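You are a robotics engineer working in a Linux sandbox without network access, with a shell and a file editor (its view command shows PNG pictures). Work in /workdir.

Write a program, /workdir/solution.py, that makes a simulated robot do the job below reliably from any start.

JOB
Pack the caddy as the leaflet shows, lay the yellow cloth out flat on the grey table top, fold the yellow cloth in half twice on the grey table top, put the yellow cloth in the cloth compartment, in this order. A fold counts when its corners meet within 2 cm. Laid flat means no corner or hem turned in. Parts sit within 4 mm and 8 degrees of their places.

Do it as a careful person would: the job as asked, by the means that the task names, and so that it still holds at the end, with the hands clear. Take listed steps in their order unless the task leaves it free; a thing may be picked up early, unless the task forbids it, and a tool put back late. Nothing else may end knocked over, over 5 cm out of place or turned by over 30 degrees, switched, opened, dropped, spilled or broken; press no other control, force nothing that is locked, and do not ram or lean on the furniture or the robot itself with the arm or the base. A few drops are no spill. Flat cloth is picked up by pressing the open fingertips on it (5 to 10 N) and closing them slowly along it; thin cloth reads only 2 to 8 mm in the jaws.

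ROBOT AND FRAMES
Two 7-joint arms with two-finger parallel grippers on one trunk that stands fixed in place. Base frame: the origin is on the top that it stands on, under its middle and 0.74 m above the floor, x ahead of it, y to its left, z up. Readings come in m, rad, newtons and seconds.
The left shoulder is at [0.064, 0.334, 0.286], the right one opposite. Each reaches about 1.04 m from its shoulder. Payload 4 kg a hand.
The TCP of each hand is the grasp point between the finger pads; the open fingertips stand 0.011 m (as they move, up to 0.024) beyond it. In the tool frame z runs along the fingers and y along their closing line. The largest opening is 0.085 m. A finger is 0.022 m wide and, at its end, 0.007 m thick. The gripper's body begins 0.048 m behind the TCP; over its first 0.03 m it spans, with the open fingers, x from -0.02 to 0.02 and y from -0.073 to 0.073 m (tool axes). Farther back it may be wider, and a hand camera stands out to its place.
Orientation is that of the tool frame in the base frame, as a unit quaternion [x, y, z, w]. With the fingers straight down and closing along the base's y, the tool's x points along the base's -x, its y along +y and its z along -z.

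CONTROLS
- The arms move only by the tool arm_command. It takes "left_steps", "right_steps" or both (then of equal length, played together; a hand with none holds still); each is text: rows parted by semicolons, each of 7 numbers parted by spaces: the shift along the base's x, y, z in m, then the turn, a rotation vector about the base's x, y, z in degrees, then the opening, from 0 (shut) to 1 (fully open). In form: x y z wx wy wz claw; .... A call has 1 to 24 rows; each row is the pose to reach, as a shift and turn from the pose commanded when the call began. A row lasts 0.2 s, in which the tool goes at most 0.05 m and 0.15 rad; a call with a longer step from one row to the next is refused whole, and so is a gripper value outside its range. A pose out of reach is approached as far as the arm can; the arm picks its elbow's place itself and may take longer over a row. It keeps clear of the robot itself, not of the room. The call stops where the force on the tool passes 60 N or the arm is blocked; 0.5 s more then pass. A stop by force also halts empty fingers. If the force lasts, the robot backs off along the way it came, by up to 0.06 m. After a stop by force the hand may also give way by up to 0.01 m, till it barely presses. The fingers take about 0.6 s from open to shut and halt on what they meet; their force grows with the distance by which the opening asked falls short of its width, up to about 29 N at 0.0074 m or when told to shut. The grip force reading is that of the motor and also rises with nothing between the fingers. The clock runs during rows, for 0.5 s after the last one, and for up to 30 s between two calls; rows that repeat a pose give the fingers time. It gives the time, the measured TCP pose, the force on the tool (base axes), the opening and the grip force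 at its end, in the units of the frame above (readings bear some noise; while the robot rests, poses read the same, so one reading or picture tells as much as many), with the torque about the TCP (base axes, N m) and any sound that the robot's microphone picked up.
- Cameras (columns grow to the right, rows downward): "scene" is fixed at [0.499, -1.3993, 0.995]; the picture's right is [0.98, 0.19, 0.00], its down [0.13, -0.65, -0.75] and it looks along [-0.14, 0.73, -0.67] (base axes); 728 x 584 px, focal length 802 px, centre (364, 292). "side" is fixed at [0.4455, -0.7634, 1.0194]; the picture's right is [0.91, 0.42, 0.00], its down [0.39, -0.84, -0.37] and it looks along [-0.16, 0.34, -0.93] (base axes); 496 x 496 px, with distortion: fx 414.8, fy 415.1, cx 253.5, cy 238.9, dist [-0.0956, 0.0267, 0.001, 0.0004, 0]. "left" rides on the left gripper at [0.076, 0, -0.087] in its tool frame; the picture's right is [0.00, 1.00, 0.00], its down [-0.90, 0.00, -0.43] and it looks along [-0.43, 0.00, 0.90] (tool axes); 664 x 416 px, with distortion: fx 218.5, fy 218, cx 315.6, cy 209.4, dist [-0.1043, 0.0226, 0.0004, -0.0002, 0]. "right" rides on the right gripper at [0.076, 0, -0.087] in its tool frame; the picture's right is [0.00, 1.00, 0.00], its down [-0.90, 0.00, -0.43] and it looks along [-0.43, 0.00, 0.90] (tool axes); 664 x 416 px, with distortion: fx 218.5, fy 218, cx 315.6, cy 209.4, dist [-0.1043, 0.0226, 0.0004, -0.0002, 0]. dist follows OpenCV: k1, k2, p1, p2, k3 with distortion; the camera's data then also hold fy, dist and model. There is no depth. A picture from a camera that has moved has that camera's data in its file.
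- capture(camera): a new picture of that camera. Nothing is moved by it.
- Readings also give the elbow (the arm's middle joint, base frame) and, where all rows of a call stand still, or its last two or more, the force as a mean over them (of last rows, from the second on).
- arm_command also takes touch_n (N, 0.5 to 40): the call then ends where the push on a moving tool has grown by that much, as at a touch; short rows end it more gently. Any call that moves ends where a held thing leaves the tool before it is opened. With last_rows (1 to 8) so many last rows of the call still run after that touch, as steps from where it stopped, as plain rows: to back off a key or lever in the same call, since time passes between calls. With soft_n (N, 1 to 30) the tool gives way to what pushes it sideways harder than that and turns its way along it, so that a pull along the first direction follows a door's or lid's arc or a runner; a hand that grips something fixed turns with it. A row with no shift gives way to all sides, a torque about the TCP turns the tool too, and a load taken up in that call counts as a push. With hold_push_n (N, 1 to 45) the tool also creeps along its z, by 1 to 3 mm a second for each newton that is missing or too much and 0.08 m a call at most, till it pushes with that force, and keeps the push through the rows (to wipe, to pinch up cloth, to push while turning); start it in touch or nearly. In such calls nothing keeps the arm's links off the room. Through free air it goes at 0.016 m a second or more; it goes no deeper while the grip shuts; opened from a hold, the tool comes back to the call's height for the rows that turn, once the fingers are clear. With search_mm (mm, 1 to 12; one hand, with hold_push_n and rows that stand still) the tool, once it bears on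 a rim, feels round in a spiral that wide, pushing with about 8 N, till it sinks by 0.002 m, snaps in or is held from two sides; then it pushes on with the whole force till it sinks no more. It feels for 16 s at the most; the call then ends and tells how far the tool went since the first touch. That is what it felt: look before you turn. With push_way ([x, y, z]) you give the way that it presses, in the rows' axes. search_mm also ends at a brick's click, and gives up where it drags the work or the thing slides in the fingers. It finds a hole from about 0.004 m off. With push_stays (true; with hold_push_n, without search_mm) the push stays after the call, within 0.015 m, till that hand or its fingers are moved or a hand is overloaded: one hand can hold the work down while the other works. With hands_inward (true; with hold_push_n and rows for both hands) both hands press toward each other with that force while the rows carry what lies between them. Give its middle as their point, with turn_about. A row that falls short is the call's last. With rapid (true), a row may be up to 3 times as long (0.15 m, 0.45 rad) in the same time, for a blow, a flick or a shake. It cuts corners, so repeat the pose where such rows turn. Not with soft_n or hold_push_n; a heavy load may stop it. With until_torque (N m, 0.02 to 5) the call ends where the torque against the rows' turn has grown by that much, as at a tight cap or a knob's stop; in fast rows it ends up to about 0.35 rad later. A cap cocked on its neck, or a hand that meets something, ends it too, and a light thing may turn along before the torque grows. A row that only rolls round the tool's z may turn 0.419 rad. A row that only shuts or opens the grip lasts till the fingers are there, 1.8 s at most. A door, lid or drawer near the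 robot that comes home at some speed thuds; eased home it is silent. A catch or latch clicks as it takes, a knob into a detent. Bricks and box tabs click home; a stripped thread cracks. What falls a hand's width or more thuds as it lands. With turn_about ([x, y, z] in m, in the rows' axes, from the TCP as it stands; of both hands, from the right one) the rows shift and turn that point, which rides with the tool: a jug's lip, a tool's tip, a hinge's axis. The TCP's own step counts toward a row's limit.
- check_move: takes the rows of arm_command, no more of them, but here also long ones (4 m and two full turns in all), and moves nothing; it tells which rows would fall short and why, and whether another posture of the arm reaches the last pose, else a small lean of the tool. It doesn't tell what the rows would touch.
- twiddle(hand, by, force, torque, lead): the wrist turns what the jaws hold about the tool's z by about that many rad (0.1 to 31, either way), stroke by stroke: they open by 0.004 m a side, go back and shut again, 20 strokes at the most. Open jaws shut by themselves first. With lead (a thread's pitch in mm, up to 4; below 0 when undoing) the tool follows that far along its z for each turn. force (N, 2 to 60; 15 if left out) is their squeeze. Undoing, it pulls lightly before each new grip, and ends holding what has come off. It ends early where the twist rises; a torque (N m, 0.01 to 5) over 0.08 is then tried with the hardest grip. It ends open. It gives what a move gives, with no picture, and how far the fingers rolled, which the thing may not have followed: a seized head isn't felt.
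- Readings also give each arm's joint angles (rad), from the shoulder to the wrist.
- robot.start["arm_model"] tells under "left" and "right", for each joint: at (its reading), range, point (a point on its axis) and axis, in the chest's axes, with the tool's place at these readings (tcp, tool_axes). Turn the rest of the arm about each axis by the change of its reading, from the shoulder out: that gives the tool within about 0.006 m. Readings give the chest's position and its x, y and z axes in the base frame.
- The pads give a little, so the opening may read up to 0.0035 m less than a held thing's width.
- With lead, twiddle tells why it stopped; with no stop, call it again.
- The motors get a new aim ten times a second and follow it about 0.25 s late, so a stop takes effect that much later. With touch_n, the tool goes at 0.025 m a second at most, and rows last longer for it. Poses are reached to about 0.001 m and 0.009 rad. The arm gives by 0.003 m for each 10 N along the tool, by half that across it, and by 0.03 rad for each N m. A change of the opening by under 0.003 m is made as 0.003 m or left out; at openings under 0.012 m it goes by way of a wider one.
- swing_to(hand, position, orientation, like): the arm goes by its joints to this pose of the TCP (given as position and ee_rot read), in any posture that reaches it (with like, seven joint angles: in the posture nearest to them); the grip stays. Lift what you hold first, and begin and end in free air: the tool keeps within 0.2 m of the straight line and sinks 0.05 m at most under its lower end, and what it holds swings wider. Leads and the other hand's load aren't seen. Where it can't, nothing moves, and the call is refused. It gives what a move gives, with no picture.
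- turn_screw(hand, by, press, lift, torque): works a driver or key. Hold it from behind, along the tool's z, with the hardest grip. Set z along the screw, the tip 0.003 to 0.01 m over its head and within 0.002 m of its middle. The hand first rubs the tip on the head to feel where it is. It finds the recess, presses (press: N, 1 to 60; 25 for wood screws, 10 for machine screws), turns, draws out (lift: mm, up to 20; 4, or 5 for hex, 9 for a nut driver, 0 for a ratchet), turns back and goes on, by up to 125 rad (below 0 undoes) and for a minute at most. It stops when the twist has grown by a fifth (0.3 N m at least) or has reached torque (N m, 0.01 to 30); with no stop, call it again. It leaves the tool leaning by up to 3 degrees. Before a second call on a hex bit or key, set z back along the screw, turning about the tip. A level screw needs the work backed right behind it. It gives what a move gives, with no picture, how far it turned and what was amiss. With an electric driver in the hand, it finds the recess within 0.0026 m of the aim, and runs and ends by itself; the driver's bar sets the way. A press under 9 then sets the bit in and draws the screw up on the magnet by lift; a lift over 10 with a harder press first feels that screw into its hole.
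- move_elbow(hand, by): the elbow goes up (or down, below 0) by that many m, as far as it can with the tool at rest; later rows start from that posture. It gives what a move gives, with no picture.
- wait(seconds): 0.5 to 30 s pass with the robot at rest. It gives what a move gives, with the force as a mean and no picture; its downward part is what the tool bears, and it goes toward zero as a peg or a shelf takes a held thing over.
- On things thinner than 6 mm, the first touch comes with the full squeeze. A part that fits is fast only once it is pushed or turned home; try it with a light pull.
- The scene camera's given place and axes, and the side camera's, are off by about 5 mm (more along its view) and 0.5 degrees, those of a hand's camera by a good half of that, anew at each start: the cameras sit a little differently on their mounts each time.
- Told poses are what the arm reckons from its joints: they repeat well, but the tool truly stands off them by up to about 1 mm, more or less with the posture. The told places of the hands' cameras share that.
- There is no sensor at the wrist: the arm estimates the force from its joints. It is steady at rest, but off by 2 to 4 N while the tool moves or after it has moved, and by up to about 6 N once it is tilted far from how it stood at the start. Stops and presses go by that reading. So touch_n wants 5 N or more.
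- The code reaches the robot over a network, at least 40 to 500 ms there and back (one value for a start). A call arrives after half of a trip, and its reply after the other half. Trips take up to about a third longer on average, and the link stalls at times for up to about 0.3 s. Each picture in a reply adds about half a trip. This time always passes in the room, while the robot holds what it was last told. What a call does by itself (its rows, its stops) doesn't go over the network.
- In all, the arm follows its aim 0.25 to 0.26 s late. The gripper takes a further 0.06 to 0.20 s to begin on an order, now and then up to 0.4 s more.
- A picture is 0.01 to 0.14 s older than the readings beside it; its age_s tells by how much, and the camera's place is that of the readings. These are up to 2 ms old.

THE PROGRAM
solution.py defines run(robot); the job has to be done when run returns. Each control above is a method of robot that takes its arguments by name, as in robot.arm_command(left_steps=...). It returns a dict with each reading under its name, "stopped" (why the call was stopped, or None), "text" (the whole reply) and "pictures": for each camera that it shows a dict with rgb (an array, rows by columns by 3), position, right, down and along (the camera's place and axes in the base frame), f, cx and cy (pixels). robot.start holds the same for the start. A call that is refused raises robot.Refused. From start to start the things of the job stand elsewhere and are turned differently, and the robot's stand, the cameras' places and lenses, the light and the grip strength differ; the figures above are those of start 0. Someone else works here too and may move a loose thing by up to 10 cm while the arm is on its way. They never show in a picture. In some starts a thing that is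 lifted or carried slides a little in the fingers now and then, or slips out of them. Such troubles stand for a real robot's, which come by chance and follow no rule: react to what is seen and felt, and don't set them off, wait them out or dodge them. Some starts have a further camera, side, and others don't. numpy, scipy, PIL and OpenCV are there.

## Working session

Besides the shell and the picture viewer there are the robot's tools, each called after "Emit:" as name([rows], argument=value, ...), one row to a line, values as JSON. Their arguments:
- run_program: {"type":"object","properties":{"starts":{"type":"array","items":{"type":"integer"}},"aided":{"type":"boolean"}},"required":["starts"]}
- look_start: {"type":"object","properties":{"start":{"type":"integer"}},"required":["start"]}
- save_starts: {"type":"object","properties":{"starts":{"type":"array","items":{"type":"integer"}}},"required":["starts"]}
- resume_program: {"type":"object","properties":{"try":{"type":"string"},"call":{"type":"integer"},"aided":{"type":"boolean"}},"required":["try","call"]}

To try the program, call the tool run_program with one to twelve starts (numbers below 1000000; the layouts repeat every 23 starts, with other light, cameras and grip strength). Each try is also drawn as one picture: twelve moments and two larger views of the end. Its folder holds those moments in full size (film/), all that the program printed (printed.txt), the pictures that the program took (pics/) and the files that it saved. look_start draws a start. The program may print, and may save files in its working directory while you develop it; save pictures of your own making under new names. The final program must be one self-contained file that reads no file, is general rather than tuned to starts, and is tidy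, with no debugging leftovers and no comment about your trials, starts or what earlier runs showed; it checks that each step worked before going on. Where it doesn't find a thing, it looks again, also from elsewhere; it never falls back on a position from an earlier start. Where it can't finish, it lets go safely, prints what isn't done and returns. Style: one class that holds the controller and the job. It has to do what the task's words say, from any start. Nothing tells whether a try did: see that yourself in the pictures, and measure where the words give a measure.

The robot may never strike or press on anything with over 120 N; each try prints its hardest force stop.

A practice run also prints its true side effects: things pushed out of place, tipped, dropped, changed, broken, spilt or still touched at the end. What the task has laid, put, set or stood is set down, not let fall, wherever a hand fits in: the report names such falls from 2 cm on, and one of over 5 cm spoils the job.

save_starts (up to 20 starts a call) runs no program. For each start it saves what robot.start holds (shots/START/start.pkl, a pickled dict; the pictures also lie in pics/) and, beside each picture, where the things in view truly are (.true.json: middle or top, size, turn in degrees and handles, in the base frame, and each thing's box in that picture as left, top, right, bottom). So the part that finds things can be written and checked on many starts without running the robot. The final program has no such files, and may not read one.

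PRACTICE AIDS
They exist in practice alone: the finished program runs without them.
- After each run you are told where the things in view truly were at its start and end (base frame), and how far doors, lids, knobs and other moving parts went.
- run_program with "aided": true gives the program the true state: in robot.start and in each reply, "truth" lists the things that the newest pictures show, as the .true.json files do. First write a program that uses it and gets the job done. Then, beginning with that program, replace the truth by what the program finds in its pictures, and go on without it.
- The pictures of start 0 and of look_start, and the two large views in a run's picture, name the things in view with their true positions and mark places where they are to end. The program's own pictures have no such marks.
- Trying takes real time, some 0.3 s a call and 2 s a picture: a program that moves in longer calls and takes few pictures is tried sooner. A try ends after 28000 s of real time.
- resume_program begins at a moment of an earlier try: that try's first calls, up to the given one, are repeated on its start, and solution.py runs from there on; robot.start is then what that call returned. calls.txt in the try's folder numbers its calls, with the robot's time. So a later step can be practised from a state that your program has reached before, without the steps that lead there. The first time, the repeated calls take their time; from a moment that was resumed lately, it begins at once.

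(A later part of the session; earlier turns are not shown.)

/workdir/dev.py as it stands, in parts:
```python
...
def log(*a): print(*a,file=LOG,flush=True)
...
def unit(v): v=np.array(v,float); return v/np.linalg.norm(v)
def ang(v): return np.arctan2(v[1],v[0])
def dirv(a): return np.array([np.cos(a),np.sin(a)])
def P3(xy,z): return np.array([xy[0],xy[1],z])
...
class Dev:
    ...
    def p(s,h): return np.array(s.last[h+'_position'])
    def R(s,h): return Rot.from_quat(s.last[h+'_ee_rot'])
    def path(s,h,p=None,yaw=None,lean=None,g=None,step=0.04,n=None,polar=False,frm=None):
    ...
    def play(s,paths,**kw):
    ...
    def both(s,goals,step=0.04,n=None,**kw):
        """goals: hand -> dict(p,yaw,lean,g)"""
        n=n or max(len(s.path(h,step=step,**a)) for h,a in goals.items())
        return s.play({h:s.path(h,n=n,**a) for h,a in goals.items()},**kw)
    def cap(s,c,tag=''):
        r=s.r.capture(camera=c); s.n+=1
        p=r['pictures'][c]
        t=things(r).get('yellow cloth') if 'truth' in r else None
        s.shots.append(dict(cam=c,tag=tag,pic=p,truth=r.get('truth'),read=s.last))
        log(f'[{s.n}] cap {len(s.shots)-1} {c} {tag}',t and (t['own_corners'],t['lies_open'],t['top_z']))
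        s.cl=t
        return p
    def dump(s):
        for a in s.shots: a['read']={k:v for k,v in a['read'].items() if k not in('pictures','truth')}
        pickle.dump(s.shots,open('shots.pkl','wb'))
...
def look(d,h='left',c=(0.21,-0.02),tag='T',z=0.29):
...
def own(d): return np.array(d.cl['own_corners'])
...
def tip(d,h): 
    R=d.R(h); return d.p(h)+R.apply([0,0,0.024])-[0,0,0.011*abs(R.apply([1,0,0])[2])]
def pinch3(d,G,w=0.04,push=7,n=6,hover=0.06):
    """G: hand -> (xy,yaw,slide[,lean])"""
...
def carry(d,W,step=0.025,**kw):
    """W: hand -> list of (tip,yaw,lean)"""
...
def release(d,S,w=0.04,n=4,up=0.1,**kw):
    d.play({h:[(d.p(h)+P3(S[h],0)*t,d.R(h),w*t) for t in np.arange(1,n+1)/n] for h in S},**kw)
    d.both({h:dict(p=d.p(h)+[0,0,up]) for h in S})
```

```bash
cd /workdir; python3 top.py 011 3; cut -c1-200 runs/011_start1/log.txt
```

```text
[1] t=103.1 rt=2.6 right p=[0.2096, -0.0203, 0.2899] e=[-0.4 -0.3 -0.1] ae=0.4 F=[1.0, 2.4, 0.1] w=0.0852 gf=0.0 q=[1.3, 0.1, 0.2, 1.8, -0.0, 1.2, -1.1] 
[1] t=103.1 rt=2.6 left p=[0.3601, 0.1707, 0.35] e=[0.1 0.7 0. ] ae=0.4 F=[3.8, -0.3, -1.7] w=0.0343 gf=0.0 q=[0.8, 0.1, 0.4, 1.7, -0.0, 1.4, 1.2] 
[2] cap 0 right T1 ([[0.102, -0.167, 0.006], [0.112, 0.117, 0.001], [0.352, 0.108, 0.006], [0.378, -0.159, 0.002]], 0.93, 0.019)
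[3] t=106.1 rt=2.8 left p=[0.3432, 0.0835, 0.0826] e=[-0.1 -0.5 -0.2] ae=0.6 F=[2.1, 1.5, 1.2] w=0.0343 gf=0.1 q=[0.8, 0.5, 0.1, 2.1, -0.1, 0.6, 2.4] 
[3] t=106.1 rt=2.8 right p=[0.3656, -0.1373, 0.0817] e=[ 0.8 -0.1 -1.1] ae=0.9 F=[-0.8, 0.6, 2.3] w=0.0336 gf=0.0 q=[0.7, 0.5, 0.2, 2.1, -0.2, 0.6, -0.3] 
[4] t=107.1 rt=1.6 left p=[0.3436, 0.0845, 0.0244] e=[ 0.3  0.5 -0.4] ae=0.3 F=[2.5, 1.0, 1.3] w=0.0343 gf=0.5 q=[0.8, 0.6, 0.1, 2.1, -0.1, 0.4, 2.4] 
[4] t=107.1 rt=1.6 right p=[0.3649, -0.1373, 0.0249] e=[ 0.1 -0.1  0.1] ae=0.4 F=[-1.8, 0.0, 0.4] w=0.0336 gf=0.0 q=[0.7, 0.6, 0.2, 2.2, -0.2, 0.4, -0.2] 
[5] t=109.2 rt=6.7 left p=[0.3456, 0.0677, 0.0253] e=[0.4 0.1 0.9] ae=0.3 F=[2.7, 4.4, 5.8] w=0.0019 gf=19.5 q=[0.8, 0.7, 0.1, 2.1, -0.1, 0.4, 2.4] 
[5] t=109.2 rt=6.7 right p=[0.3634, -0.1202, 0.025] e=[0.1 0.2 0.1] ae=0.4 F=[0.2, -2.2, 4.9] w=0.0019 gf=16.8 q=[0.7, 0.6, 0.2, 2.1, -0.3, 0.4, -0.3] 
widths [0.0019, 0.0019]
[6] cap 1 left g ([[0.101, -0.167, 0.005], [0.116, 0.118, 0.001], [0.359, 0.077, 0.0], [0.375, -0.133, 0.001]], 0.87, 0.016)
[7] cap 2 right g ([[0.101, -0.167, 0.005], [0.116, 0.118, 0.001], [0.359, 0.077, 0.0], [0.375, -0.133, 0.001]], 0.87, 0.016)
[8] t=112.2 rt=9.8 left p=[0.2357, 0.0732, 0.1311] e=[-0.6  0.2 -2.6] ae=0.3 F=[5.4, 0.4, -0.4] w=0.0019 gf=19.5 q=[1.0, 0.3, 0.1, 2.2, -0.0, 0.7, 2.1] 
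[8] t=112.2 rt=9.8 right p=[0.2357, -0.1231, 0.1317] e=[-0.6  0.  -2. ] ae=0.4 F=[1.1, 0.6, 1.0] w=0.0019 gf=17.1 q=[1.1, 0.2, 0.3, 2.3, -0.1, 0.6, -0.7] 
[9] cap 3 side mid ([[0.1, -0.166, 0.006], [0.114, 0.117, 0.001], [0.245, 0.086, 0.103], [0.248, -0.133, 0.098]], 0.52, 0.121)
[10] cap 4 left mid ([[0.1, -0.166, 0.006], [0.114, 0.117, 0.001], [0.245, 0.086, 0.103], [0.248, -0.133, 0.097]], 0.52, 0.121)
[11] t=115.2 rt=10.7 left p=[0.1264, 0.0765, 0.0309] e=[-0.4 -1.8 -0.8] ae=0.5 F=[2.7, -0.9, 1.5] w=0.0019 gf=19.8 q=[1.3, 0.5, 0.0, 2.5, -0.1, 0.2, 1.8] 
[11] t=115.2 rt=10.7 right p=[0.1165, -0.1242, 0.0342] e=[0.4 1.2 0.3] ae=0.0 F=[0.5, 3.5, 0.9] w=0.0019 gf=17.3 q=[0.9, 0.6, -0.1, 2.5, -0.5, 0.3, -0.4] 
[12] cap 5 left laid ([[0.095, -0.164, 0.006], [0.107, 0.117, 0.001], [0.136, 0.089, 0.003], [0.123, -0.138, 0.006]], 0.4, 0.027)
[13] cap 6 right laid ([[0.095, -0.164, 0.006], [0.107, 0.117, 0.001], [0.136, 0.089, 0.003], [0.123, -0.138, 0.006]], 0.4, 0.027)
[14] t=116.8 rt=6.8 left p=[0.1249, 0.0942, 0.0315] e=[0.1 0.8 0.6] ae=0.3 F=[2.2, -0.5, -2.0] w=0.0343 gf=0.1 q=[1.3, 0.5, 0.0, 2.5, -0.1, 0.1, 1.8] 
[14] t=116.8 rt=6.8 right p=[0.1178, -0.1419, 0.0339] e=[-0.3 -0.8 -0.3] ae=0.1 F=[-2.0, 0.7, 1.6] w=0.0336 gf=0.0 q=[0.8, 0.6, -0.2, 2.5, -0.5, 0.3, -0.4] 
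[15] t=118.0 rt=3.1 left p=[0.1252, 0.0949, 0.1312] e=[ 0.3  0.7 -0.3] ae=0.2 F=[3.4, 0.7, -1.0] w=0.0343 gf=0.1 q=[1.4, 0.2, 0.1, 2.4, -0.0, 0.6, 1.8] 
[15] t=118.0 rt=3.1 right p=[0.1181, -0.1423, 0.1339] e=[ 0.3 -0.4 -0. ] ae=0.2 F=[-0.7, 1.4, 1.2] w=0.0336 gf=0.2 q=[0.9, 0.2, -0.0, 2.4, -0.3, 0.8, -0.6] 
[16] t=121.5 rt=3.2 right p=[0.1797, -0.0197, 0.2901] e=[-0.3  0.3  0.1] ae=0.2 F=[-1.8, 2.6, 0.4] w=0.0852 gf=0.1 q=[1.1, 0.1, -0.1, 1.8, 0.0, 1.2, -1.2] 
[16] t=121.5 rt=3.2 left p=[0.3598, 0.1688, 0.3501] e=[-0.2 -1.2  0.1] ae=0.5 F=[1.7, 2.9, -1.6] w=0.0343 gf=0.1 q=[0.9, 0.1, 0.5, 1.7, -0.0, 1.4, 1.2] 
[17] cap 7 right T2 ([[0.094, -0.163, 0.004], [0.108, 0.119, 0.001], [0.146, 0.092, 0.004], [0.126, -0.15, 0.006]], 0.41, 0.026)
```

View /workdir/v/a.png

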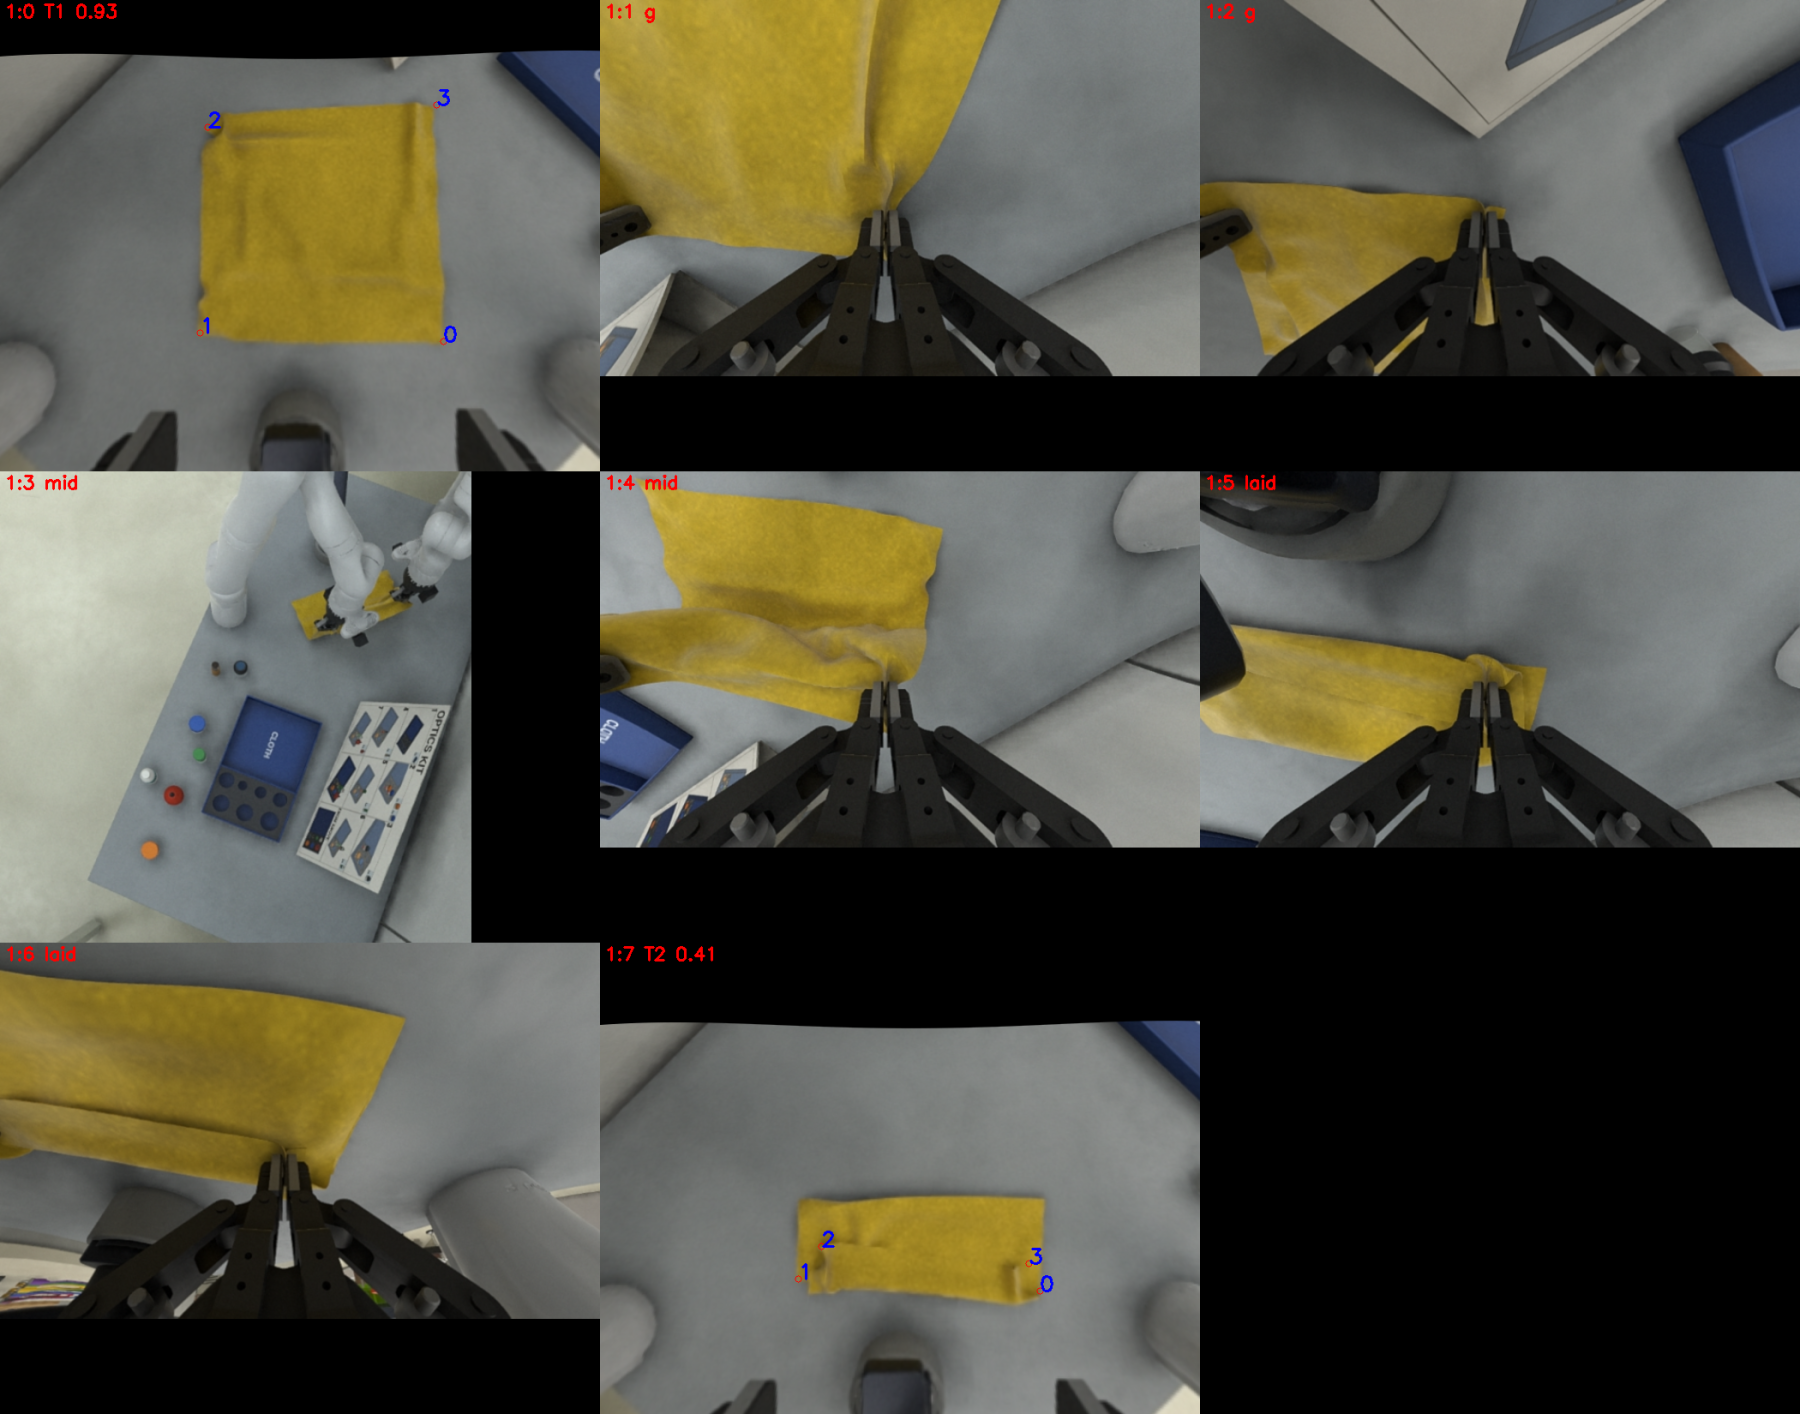

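```bash
cd /workdir; cat >> dev.py <<'E'
def spread(d,S,w=0.04,n=6,push=5,up=0.08):
    """S: hand -> slide vector at full opening"""
    gs=[0,0]+list(np.linspace(0,w,n+1)[1:])
    d.play({h:[(d.p(h)+P3(S[h],0)*g/w,d.R(h),g) for g in gs] for h in S},hold_push_n=push)
    d.both({h:dict(p=d.p(h)+[0,0,up]) for h in S})
E
cat > solution.py <<'E'
import sys, os, traceback
sys.path.insert(0,'/workdir')
from dev import *
def midfold(d,a,b,t,w,inset,hang,lean=0.0,end=None):
    e=unit(b-a); G={}
    for h,p,s in(('left',a,1),('right',b,-1)):
        q=p+s*e*inset
        y=ang(s*e)
        G[h]=(q,y,np.zeros(2),-s*e*lean)
    log('widths',pinch3(d,G,w))
    d.cap('left','g');d.cap('right','g')
    A={h:tip(d,h)[:2] for h in H}
    def way(pts): return {h:[(P3(A[h]+t*x,z),G[h][1],G[h][3]) for x,z in pts] for h in H}
    carry(d,way([(0,0.05),(-0.05,hang)]),step=0.025)
    d.cap('side','hang'); d.cap('left','hang')
    carry(d,way([(-0.03,hang-0.03),(0.07,0.03),(0.1,0.004)]),step=0.02)
    d.cap('left','laid');d.cap('right','laid')
    release(d,{h:np.zeros(2) for h in H},0.03)
def job(d):
    w=0.04
    d.both({h:dict(p=d.p(h)-[0,0,0.002]) for h in H})
    spread(d,{'left':np.array([0,w/2]),'right':np.array([0,-w/2])},w)
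    look(d,'right',(0.23,-0.02),tag='T1')
    C=own(d)[:,:2]
    a=(C[1]+C[2])/2; b=(C[0]+C[3])/2; t=unit(C[2]+C[3]-C[0]-C[1])
    midfold(d,a,b,t,0.034,0.014,0.15)
    look(d,'right',(0.23,-0.02),tag='T2')
def run(robot):
    d=Dev(robot)
    try: job(d)
    except Exception: traceback.print_exc()
    d.dump()
E
```

```text
(no output)
```

Emit:
resume_program(try="010_start1", call=60, aided=true)

```text
start 1: the program ran to its end; ended at 128 s after 20 calls; force stops 0; side effects: none; picture: runs/012_start1/film.png
truly, at the start (base frame, m): optics caddy middle [0.478, -0.413, 0.014], turned -44.0 degrees; air blower middle [0.458, -0.642, 0.049], turned -95.0 degrees; lens cleaner bottle middle [0.391, -0.681, 0.044], turned -72.0 degrees; swab tube middle [0.394, -0.546, 0.04], turned 126.0 degrees; lens brush middle [0.202, -0.426, 0.037], turned -111.0 degrees; magnifying loupe middle [0.222, -0.365, 0.022], turned 23.0 degrees; blue cover glass pot middle [0.315, -0.522, 0.018], turned 127.0 degrees; orange cover glass pot middle [0.558, -0.744, 0.018], turned -14.0 degrees; yellow cloth middle [0.204, -0.168, 0.019], its own corners [[0.109, -0.147, 0.001], [0.204, -0.171, 0.001], [0.333, -0.166, 0.001], [0.2, -0.229, 0.001]], 21% lying open; grey table top top [0.354, -0.212, 0.0], turned -45.0 degrees; cloth compartment top [0.433, -0.37, 0.006], turned -44.0 degrees; leaflet middle [0.634, -0.201, 0.133], turned -47.0 degrees
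truly, at the end (base frame, m): optics caddy middle [0.478, -0.413, 0.014], turned -44.0 degrees; air blower middle [0.458, -0.642, 0.049], turned -95.0 degrees; lens cleaner bottle middle [0.391, -0.681, 0.044], turned -72.0 degrees; swab tube middle [0.394, -0.546, 0.04], turned 126.0 degrees; lens brush middle [0.202, -0.426, 0.037], turned -111.0 degrees; magnifying loupe middle [0.222, -0.365, 0.022], turned 23.0 degrees; blue cover glass pot middle [0.315, -0.522, 0.018], turned 127.0 degrees; orange cover glass pot middle [0.558, -0.744, 0.018], turned -14.0 degrees; yellow cloth middle [0.281, -0.029, 0.002], its own corners [[0.209, -0.171, 0.007], [0.222, 0.113, 0.002], [0.223, 0.118, 0.001], [0.211, -0.168, 0.001]], 51% lying open; grey table top top [0.354, -0.212, 0.0], turned -45.0 degrees; cloth compartment top [0.433, -0.37, 0.006], turned -44.0 degrees
```

```bash
cd /workdir; python3 top.py 012 3; cut -c1-200 runs/012_start1/log.txt; tail -1 runs/012_start1/calls.txt
```

```text
[1] t=98.6 rt=2.7 left p=[0.3658, 0.0771, 0.0257] e=[0.3 0.1 0.5] ae=0.0 F=[2.1, 0.1, 0.5] w=0.0016 gf=15.0 q=[0.8, 0.7, 0.1, 2.0, -0.1, 0.5, 2.5] 
[1] t=98.6 rt=2.7 right p=[0.3651, -0.1258, 0.0256] e=[ 0.2 -0.1 -0.1] ae=0.0 F=[-3.6, 1.6, 1.7] w=0.0019 gf=15.4 q=[0.7, 0.6, 0.2, 2.1, -0.3, 0.4, -0.3] 
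[2] t=100.8 rt=7.9 left p=[0.3653, 0.0964, 0.0237] e=[-0.5 -0.7 -2. ] ae=0.6 F=[3.2, -3.6, 2.7] w=0.0404 gf=0.2 q=[0.7, 0.7, 0.1, 2.1, -0.1, 0.4, 2.6] 
[2] t=100.8 rt=7.9 right p=[0.3651, -0.1452, 0.0236] e=[ 0.   0.6 -2. ] ae=0.5 F=[-1.4, 4.5, 3.1] w=0.0408 gf=0.1 q=[0.7, 0.6, 0.2, 2.2, -0.3, 0.4, -0.2] 
[3] t=101.9 rt=3.1 left p=[0.3658, 0.0969, 0.1025] e=[ 0.5  0.5 -1.2] ae=0.1 F=[2.8, 0.2, -1.8] w=0.04 gf=0.1 q=[0.7, 0.5, 0.1, 2.0, -0.1, 0.7, 2.5] 
[3] t=101.9 rt=3.1 right p=[0.3648, -0.1462, 0.1027] e=[-0.3 -1.  -0.9] ae=0.2 F=[-1.0, 1.6, 1.6] w=0.0404 gf=0.0 q=[0.7, 0.4, 0.3, 2.1, -0.2, 0.6, -0.3] 
[4] t=104.8 rt=3.7 right p=[0.2102, -0.0202, 0.2905] e=[ 0.2 -0.2  0.5] ae=0.3 F=[-2.3, 0.4, 1.0] w=0.0852 gf=0.0 q=[1.3, 0.1, 0.2, 1.8, -0.0, 1.2, -1.1] 
[4] t=104.8 rt=3.7 left p=[0.3595, 0.1705, 0.35] e=[-0.5  0.5  0. ] ae=0.4 F=[2.7, -0.3, -1.4] w=0.04 gf=0.1 q=[0.8, 0.1, 0.4, 1.7, -0.0, 1.4, 1.2] 
[5] cap 0 right T1 ([[0.097, -0.165, 0.006], [0.114, 0.117, 0.001], [0.38, 0.111, 0.003], [0.379, -0.173, 0.004]], 0.97, 0.014)
[6] t=110.7 rt=5.9 left p=[0.2468, 0.0997, 0.0824] e=[ 0.2 -0.3 -0.4] ae=0.4 F=[3.2, 1.0, 0.2] w=0.034 gf=0.0 q=[1.4, 0.4, 0.6, 2.3, -0.5, 0.5, -1.9] 
[6] t=110.7 rt=5.9 right p=[0.2382, -0.1546, 0.0823] e=[-0.2  0.4 -0.5] ae=0.7 F=[-1.5, 1.6, 0.6] w=0.0329 gf=0.0 q=[1.1, 0.3, 0.4, 2.5, -0.4, 0.4, -2.0] 
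[7] t=111.6 rt=2.5 left p=[0.2466, 0.1002, 0.0256] e=[0.  0.2 0.8] ae=0.3 F=[3.0, 1.2, 0.0] w=0.034 gf=0.1 q=[1.2, 0.6, 0.4, 2.4, -0.7, 0.3, -1.7] 
[7] t=111.6 rt=2.5 right p=[0.2383, -0.1548, 0.0249] e=[-0.1  0.2  0.1] ae=0.3 F=[-1.0, 0.2, 0.8] w=0.0329 gf=0.0 q=[0.9, 0.5, 0.1, 2.5, -0.5, 0.1, -1.8] 
[8] t=114.0 rt=8.2 left p=[0.2476, 0.0997, 0.0254] e=[ 1.  -0.5 -0.2] ae=0.6 F=[4.4, 1.4, 5.3] w=0.0019 gf=19.5 q=[1.1, 0.6, 0.4, 2.4, -0.7, 0.3, -1.7] 
[8] t=114.0 rt=8.2 right p=[0.2383, -0.1548, 0.0251] e=[0.  0.  0.2] ae=0.3 F=[-2.4, 0.7, 8.0] w=0.0019 gf=19.7 q=[0.9, 0.5, 0.1, 2.5, -0.6, 0.1, -1.8] 
widths [0.0019, 0.0019]
[9] cap 1 left g ([[0.109, -0.167, 0.005], [0.127, 0.117, 0.001], [0.374, 0.111, 0.006], [0.364, -0.173, 0.004]], 0.89, 0.015)
[10] cap 2 right g ([[0.109, -0.167, 0.005], [0.127, 0.117, 0.001], [0.374, 0.111, 0.006], [0.364, -0.173, 0.004]], 0.89, 0.015)
[11] t=116.2 rt=10.1 left p=[0.1966, 0.1013, 0.1718] e=[-1.1  0.5 -1.9] ae=0.5 F=[4.1, 0.2, -0.6] w=0.0019 gf=19.4 q=[1.8, 0.1, 0.8, 2.3, -0.1, 0.8, -2.4] 
[11] t=116.2 rt=10.1 right p=[0.1884, -0.1536, 0.1725] e=[ 0.1  0.  -1.2] ae=0.3 F=[-0.2, 1.4, 1.0] w=0.0019 gf=19.9 q=[1.5, -0.0, 0.6, 2.4, 0.0, 0.8, -2.6] 
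[12] cap 3 side hang ([[0.167, -0.17, 0.022], [0.196, 0.11, 0.026], [0.198, 0.118, 0.021], [0.187, -0.167, 0.019]], 0.1, 0.162)
[13] cap 4 left hang ([[0.174, -0.17, 0.021], [0.2, 0.11, 0.026], [0.202, 0.118, 0.021], [0.189, -0.166, 0.019]], 0.09, 0.162)
[14] t=119.4 rt=21.3 left p=[0.3472, 0.097, 0.0275] e=[-0.5  0.1 -0.2] ae=0.3 F=[2.5, 0.8, 1.1] w=0.0019 gf=20.2 q=[1.0, 0.7, 0.5, 2.1, -0.6, 0.5, -1.6] 
[14] t=119.4 rt=21.3 right p=[0.3378, -0.1576, 0.0269] e=[-0.5 -0.1 -0.8] ae=0.3 F=[-1.0, 0.3, 1.6] w=0.0019 gf=19.9 q=[0.8, 0.6, 0.3, 2.3, -0.6, 0.4, -1.6] 
[15] cap 5 left laid ([[0.209, -0.171, 0.007], [0.221, 0.113, 0.001], [0.223, 0.119, 0.001], [0.211, -0.168, 0.001]], 0.49, 0.016)
[16] cap 6 right laid ([[0.209, -0.171, 0.007], [0.221, 0.113, 0.001], [0.223, 0.119, 0.001], [0.211, -0.168, 0.001]], 0.49, 0.016)
[17] t=121.6 rt=12.7 left p=[0.3472, 0.0969, 0.0276] e=[ 0.  -0.1  0.1] ae=0.2 F=[1.6, 0.0, 0.6] w=0.03 gf=0.0 q=[1.0, 0.7, 0.5, 2.1, -0.6, 0.5, -1.6] 
[17] t=121.6 rt=12.7 right p=[0.3377, -0.1576, 0.027] e=[-0.1  0.   0.1] ae=0.0 F=[-0.9, 0.0, 1.1] w=0.03 gf=0.0 q=[0.8, 0.6, 0.3, 2.3, -0.6, 0.4, -1.6] 
[18] t=122.8 rt=5.7 left p=[0.3478, 0.0966, 0.128] e=[ 0.6 -0.3  0.4] ae=0.3 F=[2.0, 0.7, -1.5] w=0.03 gf=0.0 q=[1.2, 0.5, 0.7, 2.0, -0.4, 0.8, -1.8] 
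[18] t=122.8 rt=5.7 right p=[0.3382, -0.1581, 0.1273] e=[ 0.5 -0.5  0.3] ae=0.1 F=[-0.2, 0.7, 1.4] w=0.0304 gf=0.1 q=[1.0, 0.3, 0.6, 2.2, -0.3, 0.7, -1.8] 
[19] t=128.0 rt=8.4 right p=[0.2096, -0.0196, 0.2907] e=[-0.4  0.4  0.7] ae=0.5 F=[-2.2, 1.9, 0.4] w=0.0852 gf=0.0 q=[1.3, 0.1, 0.2, 1.8, -0.0, 1.2, -1.1] 
[19] t=128.0 rt=8.4 left p=[0.36, 0.1699, 0.3496] e=[ 0.  -0.1 -0.4] ae=0.5 F=[3.1, 0.8, -2.7] w=0.03 gf=0.1 q=[0.8, 0.1, 0.3, 1.7, -0.0, 1.4, 1.2] 
[20] cap 7 right T2 ([[0.209, -0.171, 0.007], [0.222, 0.113, 0.002], [0.223, 0.118, 0.001], [0.211, -0.168, 0.001]], 0.51, 0.015)
80 128.0 s capture
```

View /workdir/v/a.png

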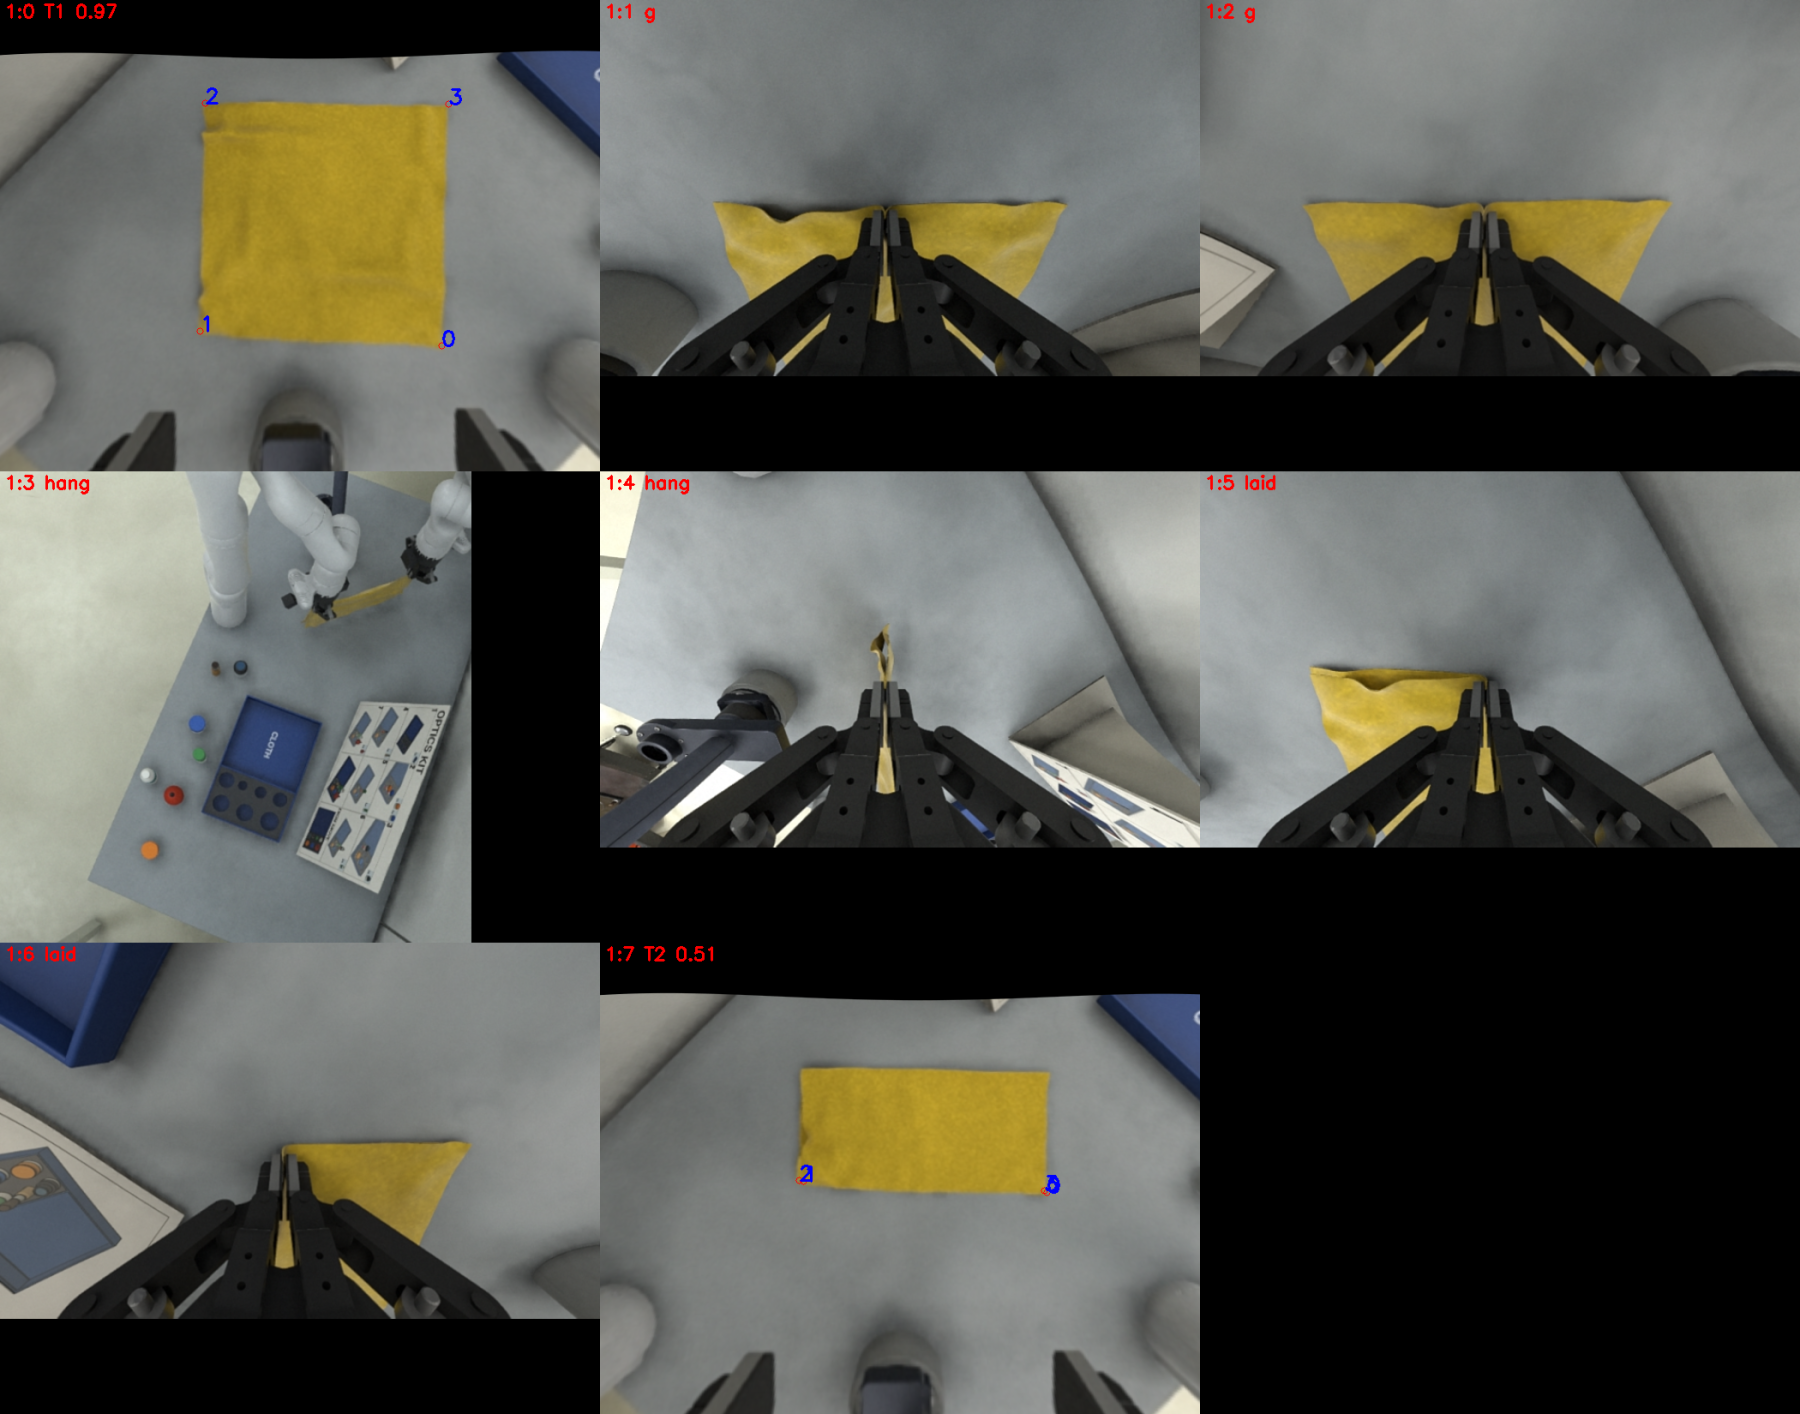

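```bash
cd /workdir; cat >> dev.py <<'E'
def pair(mid,a,half,z,yaws,lean=0.0):
    """a: direction from left hand to right hand; yaws relative to a"""
    e=dirv(a)
    return {h:(P3(np.array(mid)-s*e*half,z),a+yaws[h],-s*e*lean) for h,s in(('left',1),('right',-1))}
def carry2(d,poses,step=0.025,**kw):
    return carry(d,{h:[p[h] for p in poses] for h in H},step=step,**kw)
E
cat > solution.py <<'E'
import sys, os, traceback
sys.path.insert(0,'/workdir')
from dev import *
Y={'left':0,'right':np.pi}
def job(d):
    A={h:tip(d,h)[:2] for h in H}; half=np.linalg.norm(A['left']-A['right'])/2
    a0=ang(A['right']-A['left']); a=np.radians(-135); c=np.array([0.2,-0.01]); t=dirv(a+np.pi/2)
    m0=(A['left']+A['right'])/2; m1=c-t*0.08
    carry2(d,[pair(m0+(m1-m0)*k,a0+(a-a0)*k,half,0.15,Y) for k in(.25,.5,.75,1)])
    carry2(d,[pair(c+t*x,a,half,z,Y) for x,z in((-0.06,0.12),(0.035,0.03),(0.065,0.004))],step=0.02)
    release(d,{h:np.zeros(2) for h in H},0.03)
    look(d,'right',(0.23,-0.02),tag='T1')
    C=own(d)[:,:2]; o=C.mean(0); e=unit(C[0]+C[3]-C[1]-C[2]); n=np.array([-e[1],e[0]]); n*=np.sign(n@t)
    half=0.1425/2-0.014; mid=o+n*0.1425/2; a=ang(n); lean=0.25
    P=pair(mid,a,half,0,Y,lean)
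    log('widths',pinch3(d,{h:(P[h][0][:2],P[h][1],np.zeros(2),P[h][2]) for h in H},0.034))
    d.cap('left','g');d.cap('right','g')
    t=-e
    carry2(d,[pair(mid+t*x,a,half,z,Y,lean) for x,z in((0,0.05),(-0.07,0.15))])
    d.cap('side','hang'); d.cap('left','hang')
    carry2(d,[pair(mid+t*x,a,half,z,Y,lean) for x,z in((-0.06,0.12),(0.035,0.03),(0.065,0.005))],step=0.02)
    d.cap('left','laid');d.cap('right','laid')
    release(d,{h:np.zeros(2) for h in H},0.03)
    look(d,'right',(0.23,-0.02),tag='T2')
def run(robot):
    d=Dev(robot)
    try: job(d)
    except Exception: traceback.print_exc()
    d.dump()
E
```

```text
(no output)
```

Emit:
resume_program(try="012_start1", call=73, aided=true)

```text
start 1: the program ran to its end; ended at 161 s after 23 calls; force stops 0; side effects: none; picture: runs/013_start1/film.png
truly, at the start (base frame, m): optics caddy middle [0.478, -0.413, 0.014], turned -44.0 degrees; air blower middle [0.458, -0.642, 0.049], turned -95.0 degrees; lens cleaner bottle middle [0.391, -0.681, 0.044], turned -72.0 degrees; swab tube middle [0.394, -0.546, 0.04], turned 126.0 degrees; lens brush middle [0.202, -0.426, 0.037], turned -111.0 degrees; magnifying loupe middle [0.222, -0.365, 0.022], turned 23.0 degrees; blue cover glass pot middle [0.315, -0.522, 0.018], turned 127.0 degrees; orange cover glass pot middle [0.558, -0.744, 0.018], turned -14.0 degrees; yellow cloth middle [0.204, -0.168, 0.019], its own corners [[0.109, -0.147, 0.001], [0.204, -0.171, 0.001], [0.333, -0.166, 0.001], [0.2, -0.229, 0.001]], 21% lying open; grey table top top [0.354, -0.212, 0.0], turned -45.0 degrees; cloth compartment top [0.433, -0.37, 0.006], turned -44.0 degrees; leaflet middle [0.634, -0.201, 0.133], turned -47.0 degrees
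truly, at the end (base frame, m): optics caddy middle [0.478, -0.413, 0.014], turned -44.0 degrees; air blower middle [0.458, -0.642, 0.049], turned -95.0 degrees; lens cleaner bottle middle [0.391, -0.681, 0.044], turned -72.0 degrees; swab tube middle [0.394, -0.546, 0.04], turned 126.0 degrees; lens brush middle [0.202, -0.426, 0.037], turned -111.0 degrees; magnifying loupe middle [0.222, -0.365, 0.022], turned 23.0 degrees; blue cover glass pot middle [0.315, -0.522, 0.018], turned 127.0 degrees; orange cover glass pot middle [0.558, -0.744, 0.018], turned -14.0 degrees; yellow cloth middle [0.115, -0.077, 0.015], its own corners [[0.111, -0.097, 0.004], [0.096, 0.028, 0.001], [0.168, 0.042, 0.001], [0.112, -0.098, 0.003]], 21% lying open; grey table top top [0.354, -0.212, 0.0], turned -45.0 degrees; cloth compartment top [0.433, -0.37, 0.006], turned -44.0 degrees
```

```bash
cd /workdir; python3 top.py 013 3; cut -c1-260 runs/013_start1/log.txt | sed 's/q=.*\]//'; tail -1 runs/013_start1/calls.txt
```

```text
[1] t=121.8 rt=44.3 left p=[0.2122, 0.1141, 0.1753] e=[-1.1 -7.7  1.6] ae=1.3 F=[-5.6, -14.2, -1.5] w=0.0019 gf=19.8  
[1] t=121.8 rt=44.3 right p=[0.1389, -0.1094, 0.1763] e=[ 4.1 10.3  2.6] ae=1.6 F=[4.8, 19.1, 1.7] w=0.0019 gf=19.9  
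[2] t=124.7 rt=28.4 left p=[0.217, 0.1328, 0.1727] e=[-10.4  -1.   -1. ] ae=13.7 F=[3.1, 0.5, 0.8] w=0.0 gf=13.0  stopped in row 12 (left hand): the held thing left the tool; the commanded pose is now the measured one
[2] t=124.7 rt=28.5 right p=[0.1215, -0.1232, 0.1711] e=[ 37.5 -46.1  -2.6] ae=69.7 F=[-0.8, 1.5, 0.7] w=0.0019 gf=19.8  stopped in row 12 (left hand): the held thing left the tool; the commanded pose is now the measured o
[3] t=133.2 rt=52.2 left p=[0.3258, 0.045, 0.0404] e=[-10.4  10.8  12.7] ae=0.2 F=[1.0, 2.5, -0.3] w=0.0 gf=12.2  
[3] t=133.2 rt=52.2 right p=[0.1351, -0.1233, 0.0546] e=[-20.7  22.9  26.9] ae=0.2 F=[-2.0, 0.5, 2.0] w=0.0019 gf=19.9  
[4] t=140.0 rt=19.9 left p=[0.3255, 0.0448, 0.0403] e=[-0.3 -0.2 -0.1] ae=0.1 F=[0.8, 2.4, 0.1] w=0.03 gf=0.0  
[4] t=140.0 rt=19.9 right p=[0.135, -0.1233, 0.0546] e=[-0.1  0.   0. ] ae=0.3 F=[-1.9, 0.3, 1.5] w=0.03 gf=0.0  
[5] t=141.1 rt=3.8 left p=[0.325, 0.0453, 0.1411] e=[-0.5  0.5  0.8] ae=0.2 F=[2.6, 0.3, -1.8] w=0.03 gf=0.1  
[5] t=141.1 rt=3.8 right p=[0.1356, -0.1238, 0.154] e=[ 0.6 -0.5 -0.6] ae=0.3 F=[-1.5, 0.8, 0.6] w=0.03 gf=0.1  
[6] t=146.5 rt=7.1 right p=[0.195, -0.0363, 0.2678] e=[-0.6  0.7  1.2] ae=0.6 F=[-1.8, 1.4, -0.3] w=0.076 gf=0.2  
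[6] t=146.5 rt=7.1 left p=[0.3576, 0.1482, 0.3133] e=[ 0.  -0.5 -0.7] ae=0.4 F=[2.9, -0.8, 0.8] w=0.03 gf=0.0  
[7] t=148.1 rt=1.5 right p=[0.2103, -0.02, 0.29] e=[0.3 0.  0. ] ae=0.4 F=[-0.8, 0.4, 1.1] w=0.0852 gf=0.1  
[7] t=148.1 rt=1.5 left p=[0.3599, 0.1705, 0.35] e=[-0.1  0.5  0. ] ae=0.5 F=[2.8, 0.1, -1.8] w=0.03 gf=0.0  
[8] cap 0 right T1 ([[0.111, -0.097, 0.004], [0.096, 0.028, 0.001], [0.168, 0.042, 0.001], [0.112, -0.098, 0.003]], 0.21, 0.057)
[9] t=150.6 rt=2.3 left p=[0.3014, 0.0759, 0.2523] e=[171.4 108.4 167.5] ae=61.4 F=[6.0, 5.7, -0.8] w=0.0329 gf=0.1  
[9] t=150.6 rt=2.3 right p=[0.2292, -0.0348, 0.2002] e=[-25.1  17.  115.4] ae=10.5 F=[-4.9, -4.9, -0.8] w=0.0628 gf=0.0  
[10] t=151.3 rt=1.6 left p=[0.3011, 0.0758, 0.2523] e=[171.1 108.3 225.5] ae=61.2 F=[1.7, 2.1, -1.4] w=0.0329 gf=0.0  stopped in row 1 (left hand): the arm was blocked (hand on the other arm); the commanded pose is now the 
[10] t=151.3 rt=1.6 right p=[0.2294, -0.0347, 0.2001] e=[-24.9  17.1 173.3] ae=10.4 F=[-0.6, 2.0, 0.4] w=0.034 gf=0.1  stopped in row 1 (left hand): the arm was blocked (hand on the other arm); the commanded pose is now t
[11] t=153.7 rt=2.4 left p=[0.3026, 0.0758, 0.2359] e=[  1.5   0.  -16.4] ae=0.3 F=[2.7, 3.2, 0.5] w=0.0 gf=15.8  
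[11] t=153.7 rt=2.4 right p=[0.2279, -0.0341, 0.1846] e=[ -1.5   0.6 -15.5] ae=0.3 F=[-2.6, 0.2, 1.6] w=0.0 gf=15.6  
widths [0.0, 0.0]
[12] cap 1 left g ([[0.111, -0.097, 0.004], [0.096, 0.028, 0.001], [0.168, 0.042, 0.001], [0.112, -0.098, 0.003]], 0.21, 0.057)
[13] cap 2 right g ([[0.111, -0.097, 0.004], [0.096, 0.028, 0.001], [0.168, 0.042, 0.001], [0.112, -0.098, 0.003]], 0.21, 0.057)
[14] t=154.7 rt=1.3 left p=[0.2949, 0.0707, 0.229] e=[175.8 172.4  53.3] ae=58.4 F=[2.6, 0.7, -0.6] w=0.0 gf=16.7  
[14] t=154.7 rt=1.3 right p=[0.23, -0.0354, 0.1744] e=[-13.8  85.6  -1.3] ae=9.6 F=[-1.6, 0.9, 0.4] w=0.0 gf=16.1  
[15] cap 3 side hang ([[0.111, -0.097, 0.004], [0.096, 0.028, 0.001], [0.168, 0.042, 0.001], [0.112, -0.098, 0.003]], 0.21, 0.057)
[16] cap 4 left hang ([[0.111, -0.097, 0.004], [0.096, 0.028, 0.001], [0.168, 0.042, 0.001], [0.112, -0.098, 0.003]], 0.21, 0.057)
[17] t=155.7 rt=1.2 left p=[0.295, 0.071, 0.229] e=[155.3  39.3 198.3] ae=58.5 F=[2.6, 0.7, -0.6] w=0.0 gf=16.4  
[17] t=155.7 rt=1.2 right p=[0.2305, -0.0412, 0.1722] e=[-34.  -53.6 141.5] ae=8.7 F=[-0.8, 1.5, 0.4] w=0.0 gf=15.7  
[18] cap 5 left laid ([[0.111, -0.097, 0.004], [0.096, 0.028, 0.001], [0.168, 0.042, 0.001], [0.112, -0.098, 0.003]], 0.21, 0.057)
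[19] cap 6 right laid ([[0.111, -0.097, 0.004], [0.096, 0.028, 0.001], [0.168, 0.042, 0.001], [0.112, -0.098, 0.003]], 0.21, 0.057)
[20] t=158.3 rt=2.0 left p=[0.2941, 0.0707, 0.229] e=[-0.9 -0.3  0. ] ae=0.2 F=[3.2, 2.4, -1.1] w=0.0304 gf=0.0  
[20] t=158.3 rt=2.0 right p=[0.2308, -0.042, 0.1722] e=[ 0.3 -0.8  0. ] ae=0.1 F=[-0.1, 0.2, 0.2] w=0.03 gf=0.0  
[21] t=159.5 rt=1.1 left p=[0.2944, 0.0707, 0.3288] e=[ 0.3  0.  -0.2] ae=0.1 F=[4.5, 2.6, -0.7] w=0.0304 gf=0.0  
[21] t=159.5 rt=1.1 right p=[0.2311, -0.0416, 0.2727] e=[0.3 0.4 0.5] ae=0.1 F=[-2.3, 2.1, 0.0] w=0.03 gf=0.0  
[22] t=161.3 rt=2.3 right p=[0.2102, -0.0195, 0.2896] e=[ 0.2  0.5 -0.4] ae=0.4 F=[-2.3, 0.8, 0.6] w=0.0852 gf=0.0  
[22] t=161.3 rt=2.3 left p=[0.3602, 0.1704, 0.3493] e=[ 0.2  0.4 -0.7] ae=0.4 F=[2.8, 1.6, -2.5] w=0.0304 gf=0.0  
[23] cap 7 right T2 ([[0.111, -0.097, 0.004], [0.096, 0.028, 0.001], [0.168, 0.042, 0.001], [0.112, -0.098, 0.003]], 0.21, 0.057)
96 161.3 s capture
```

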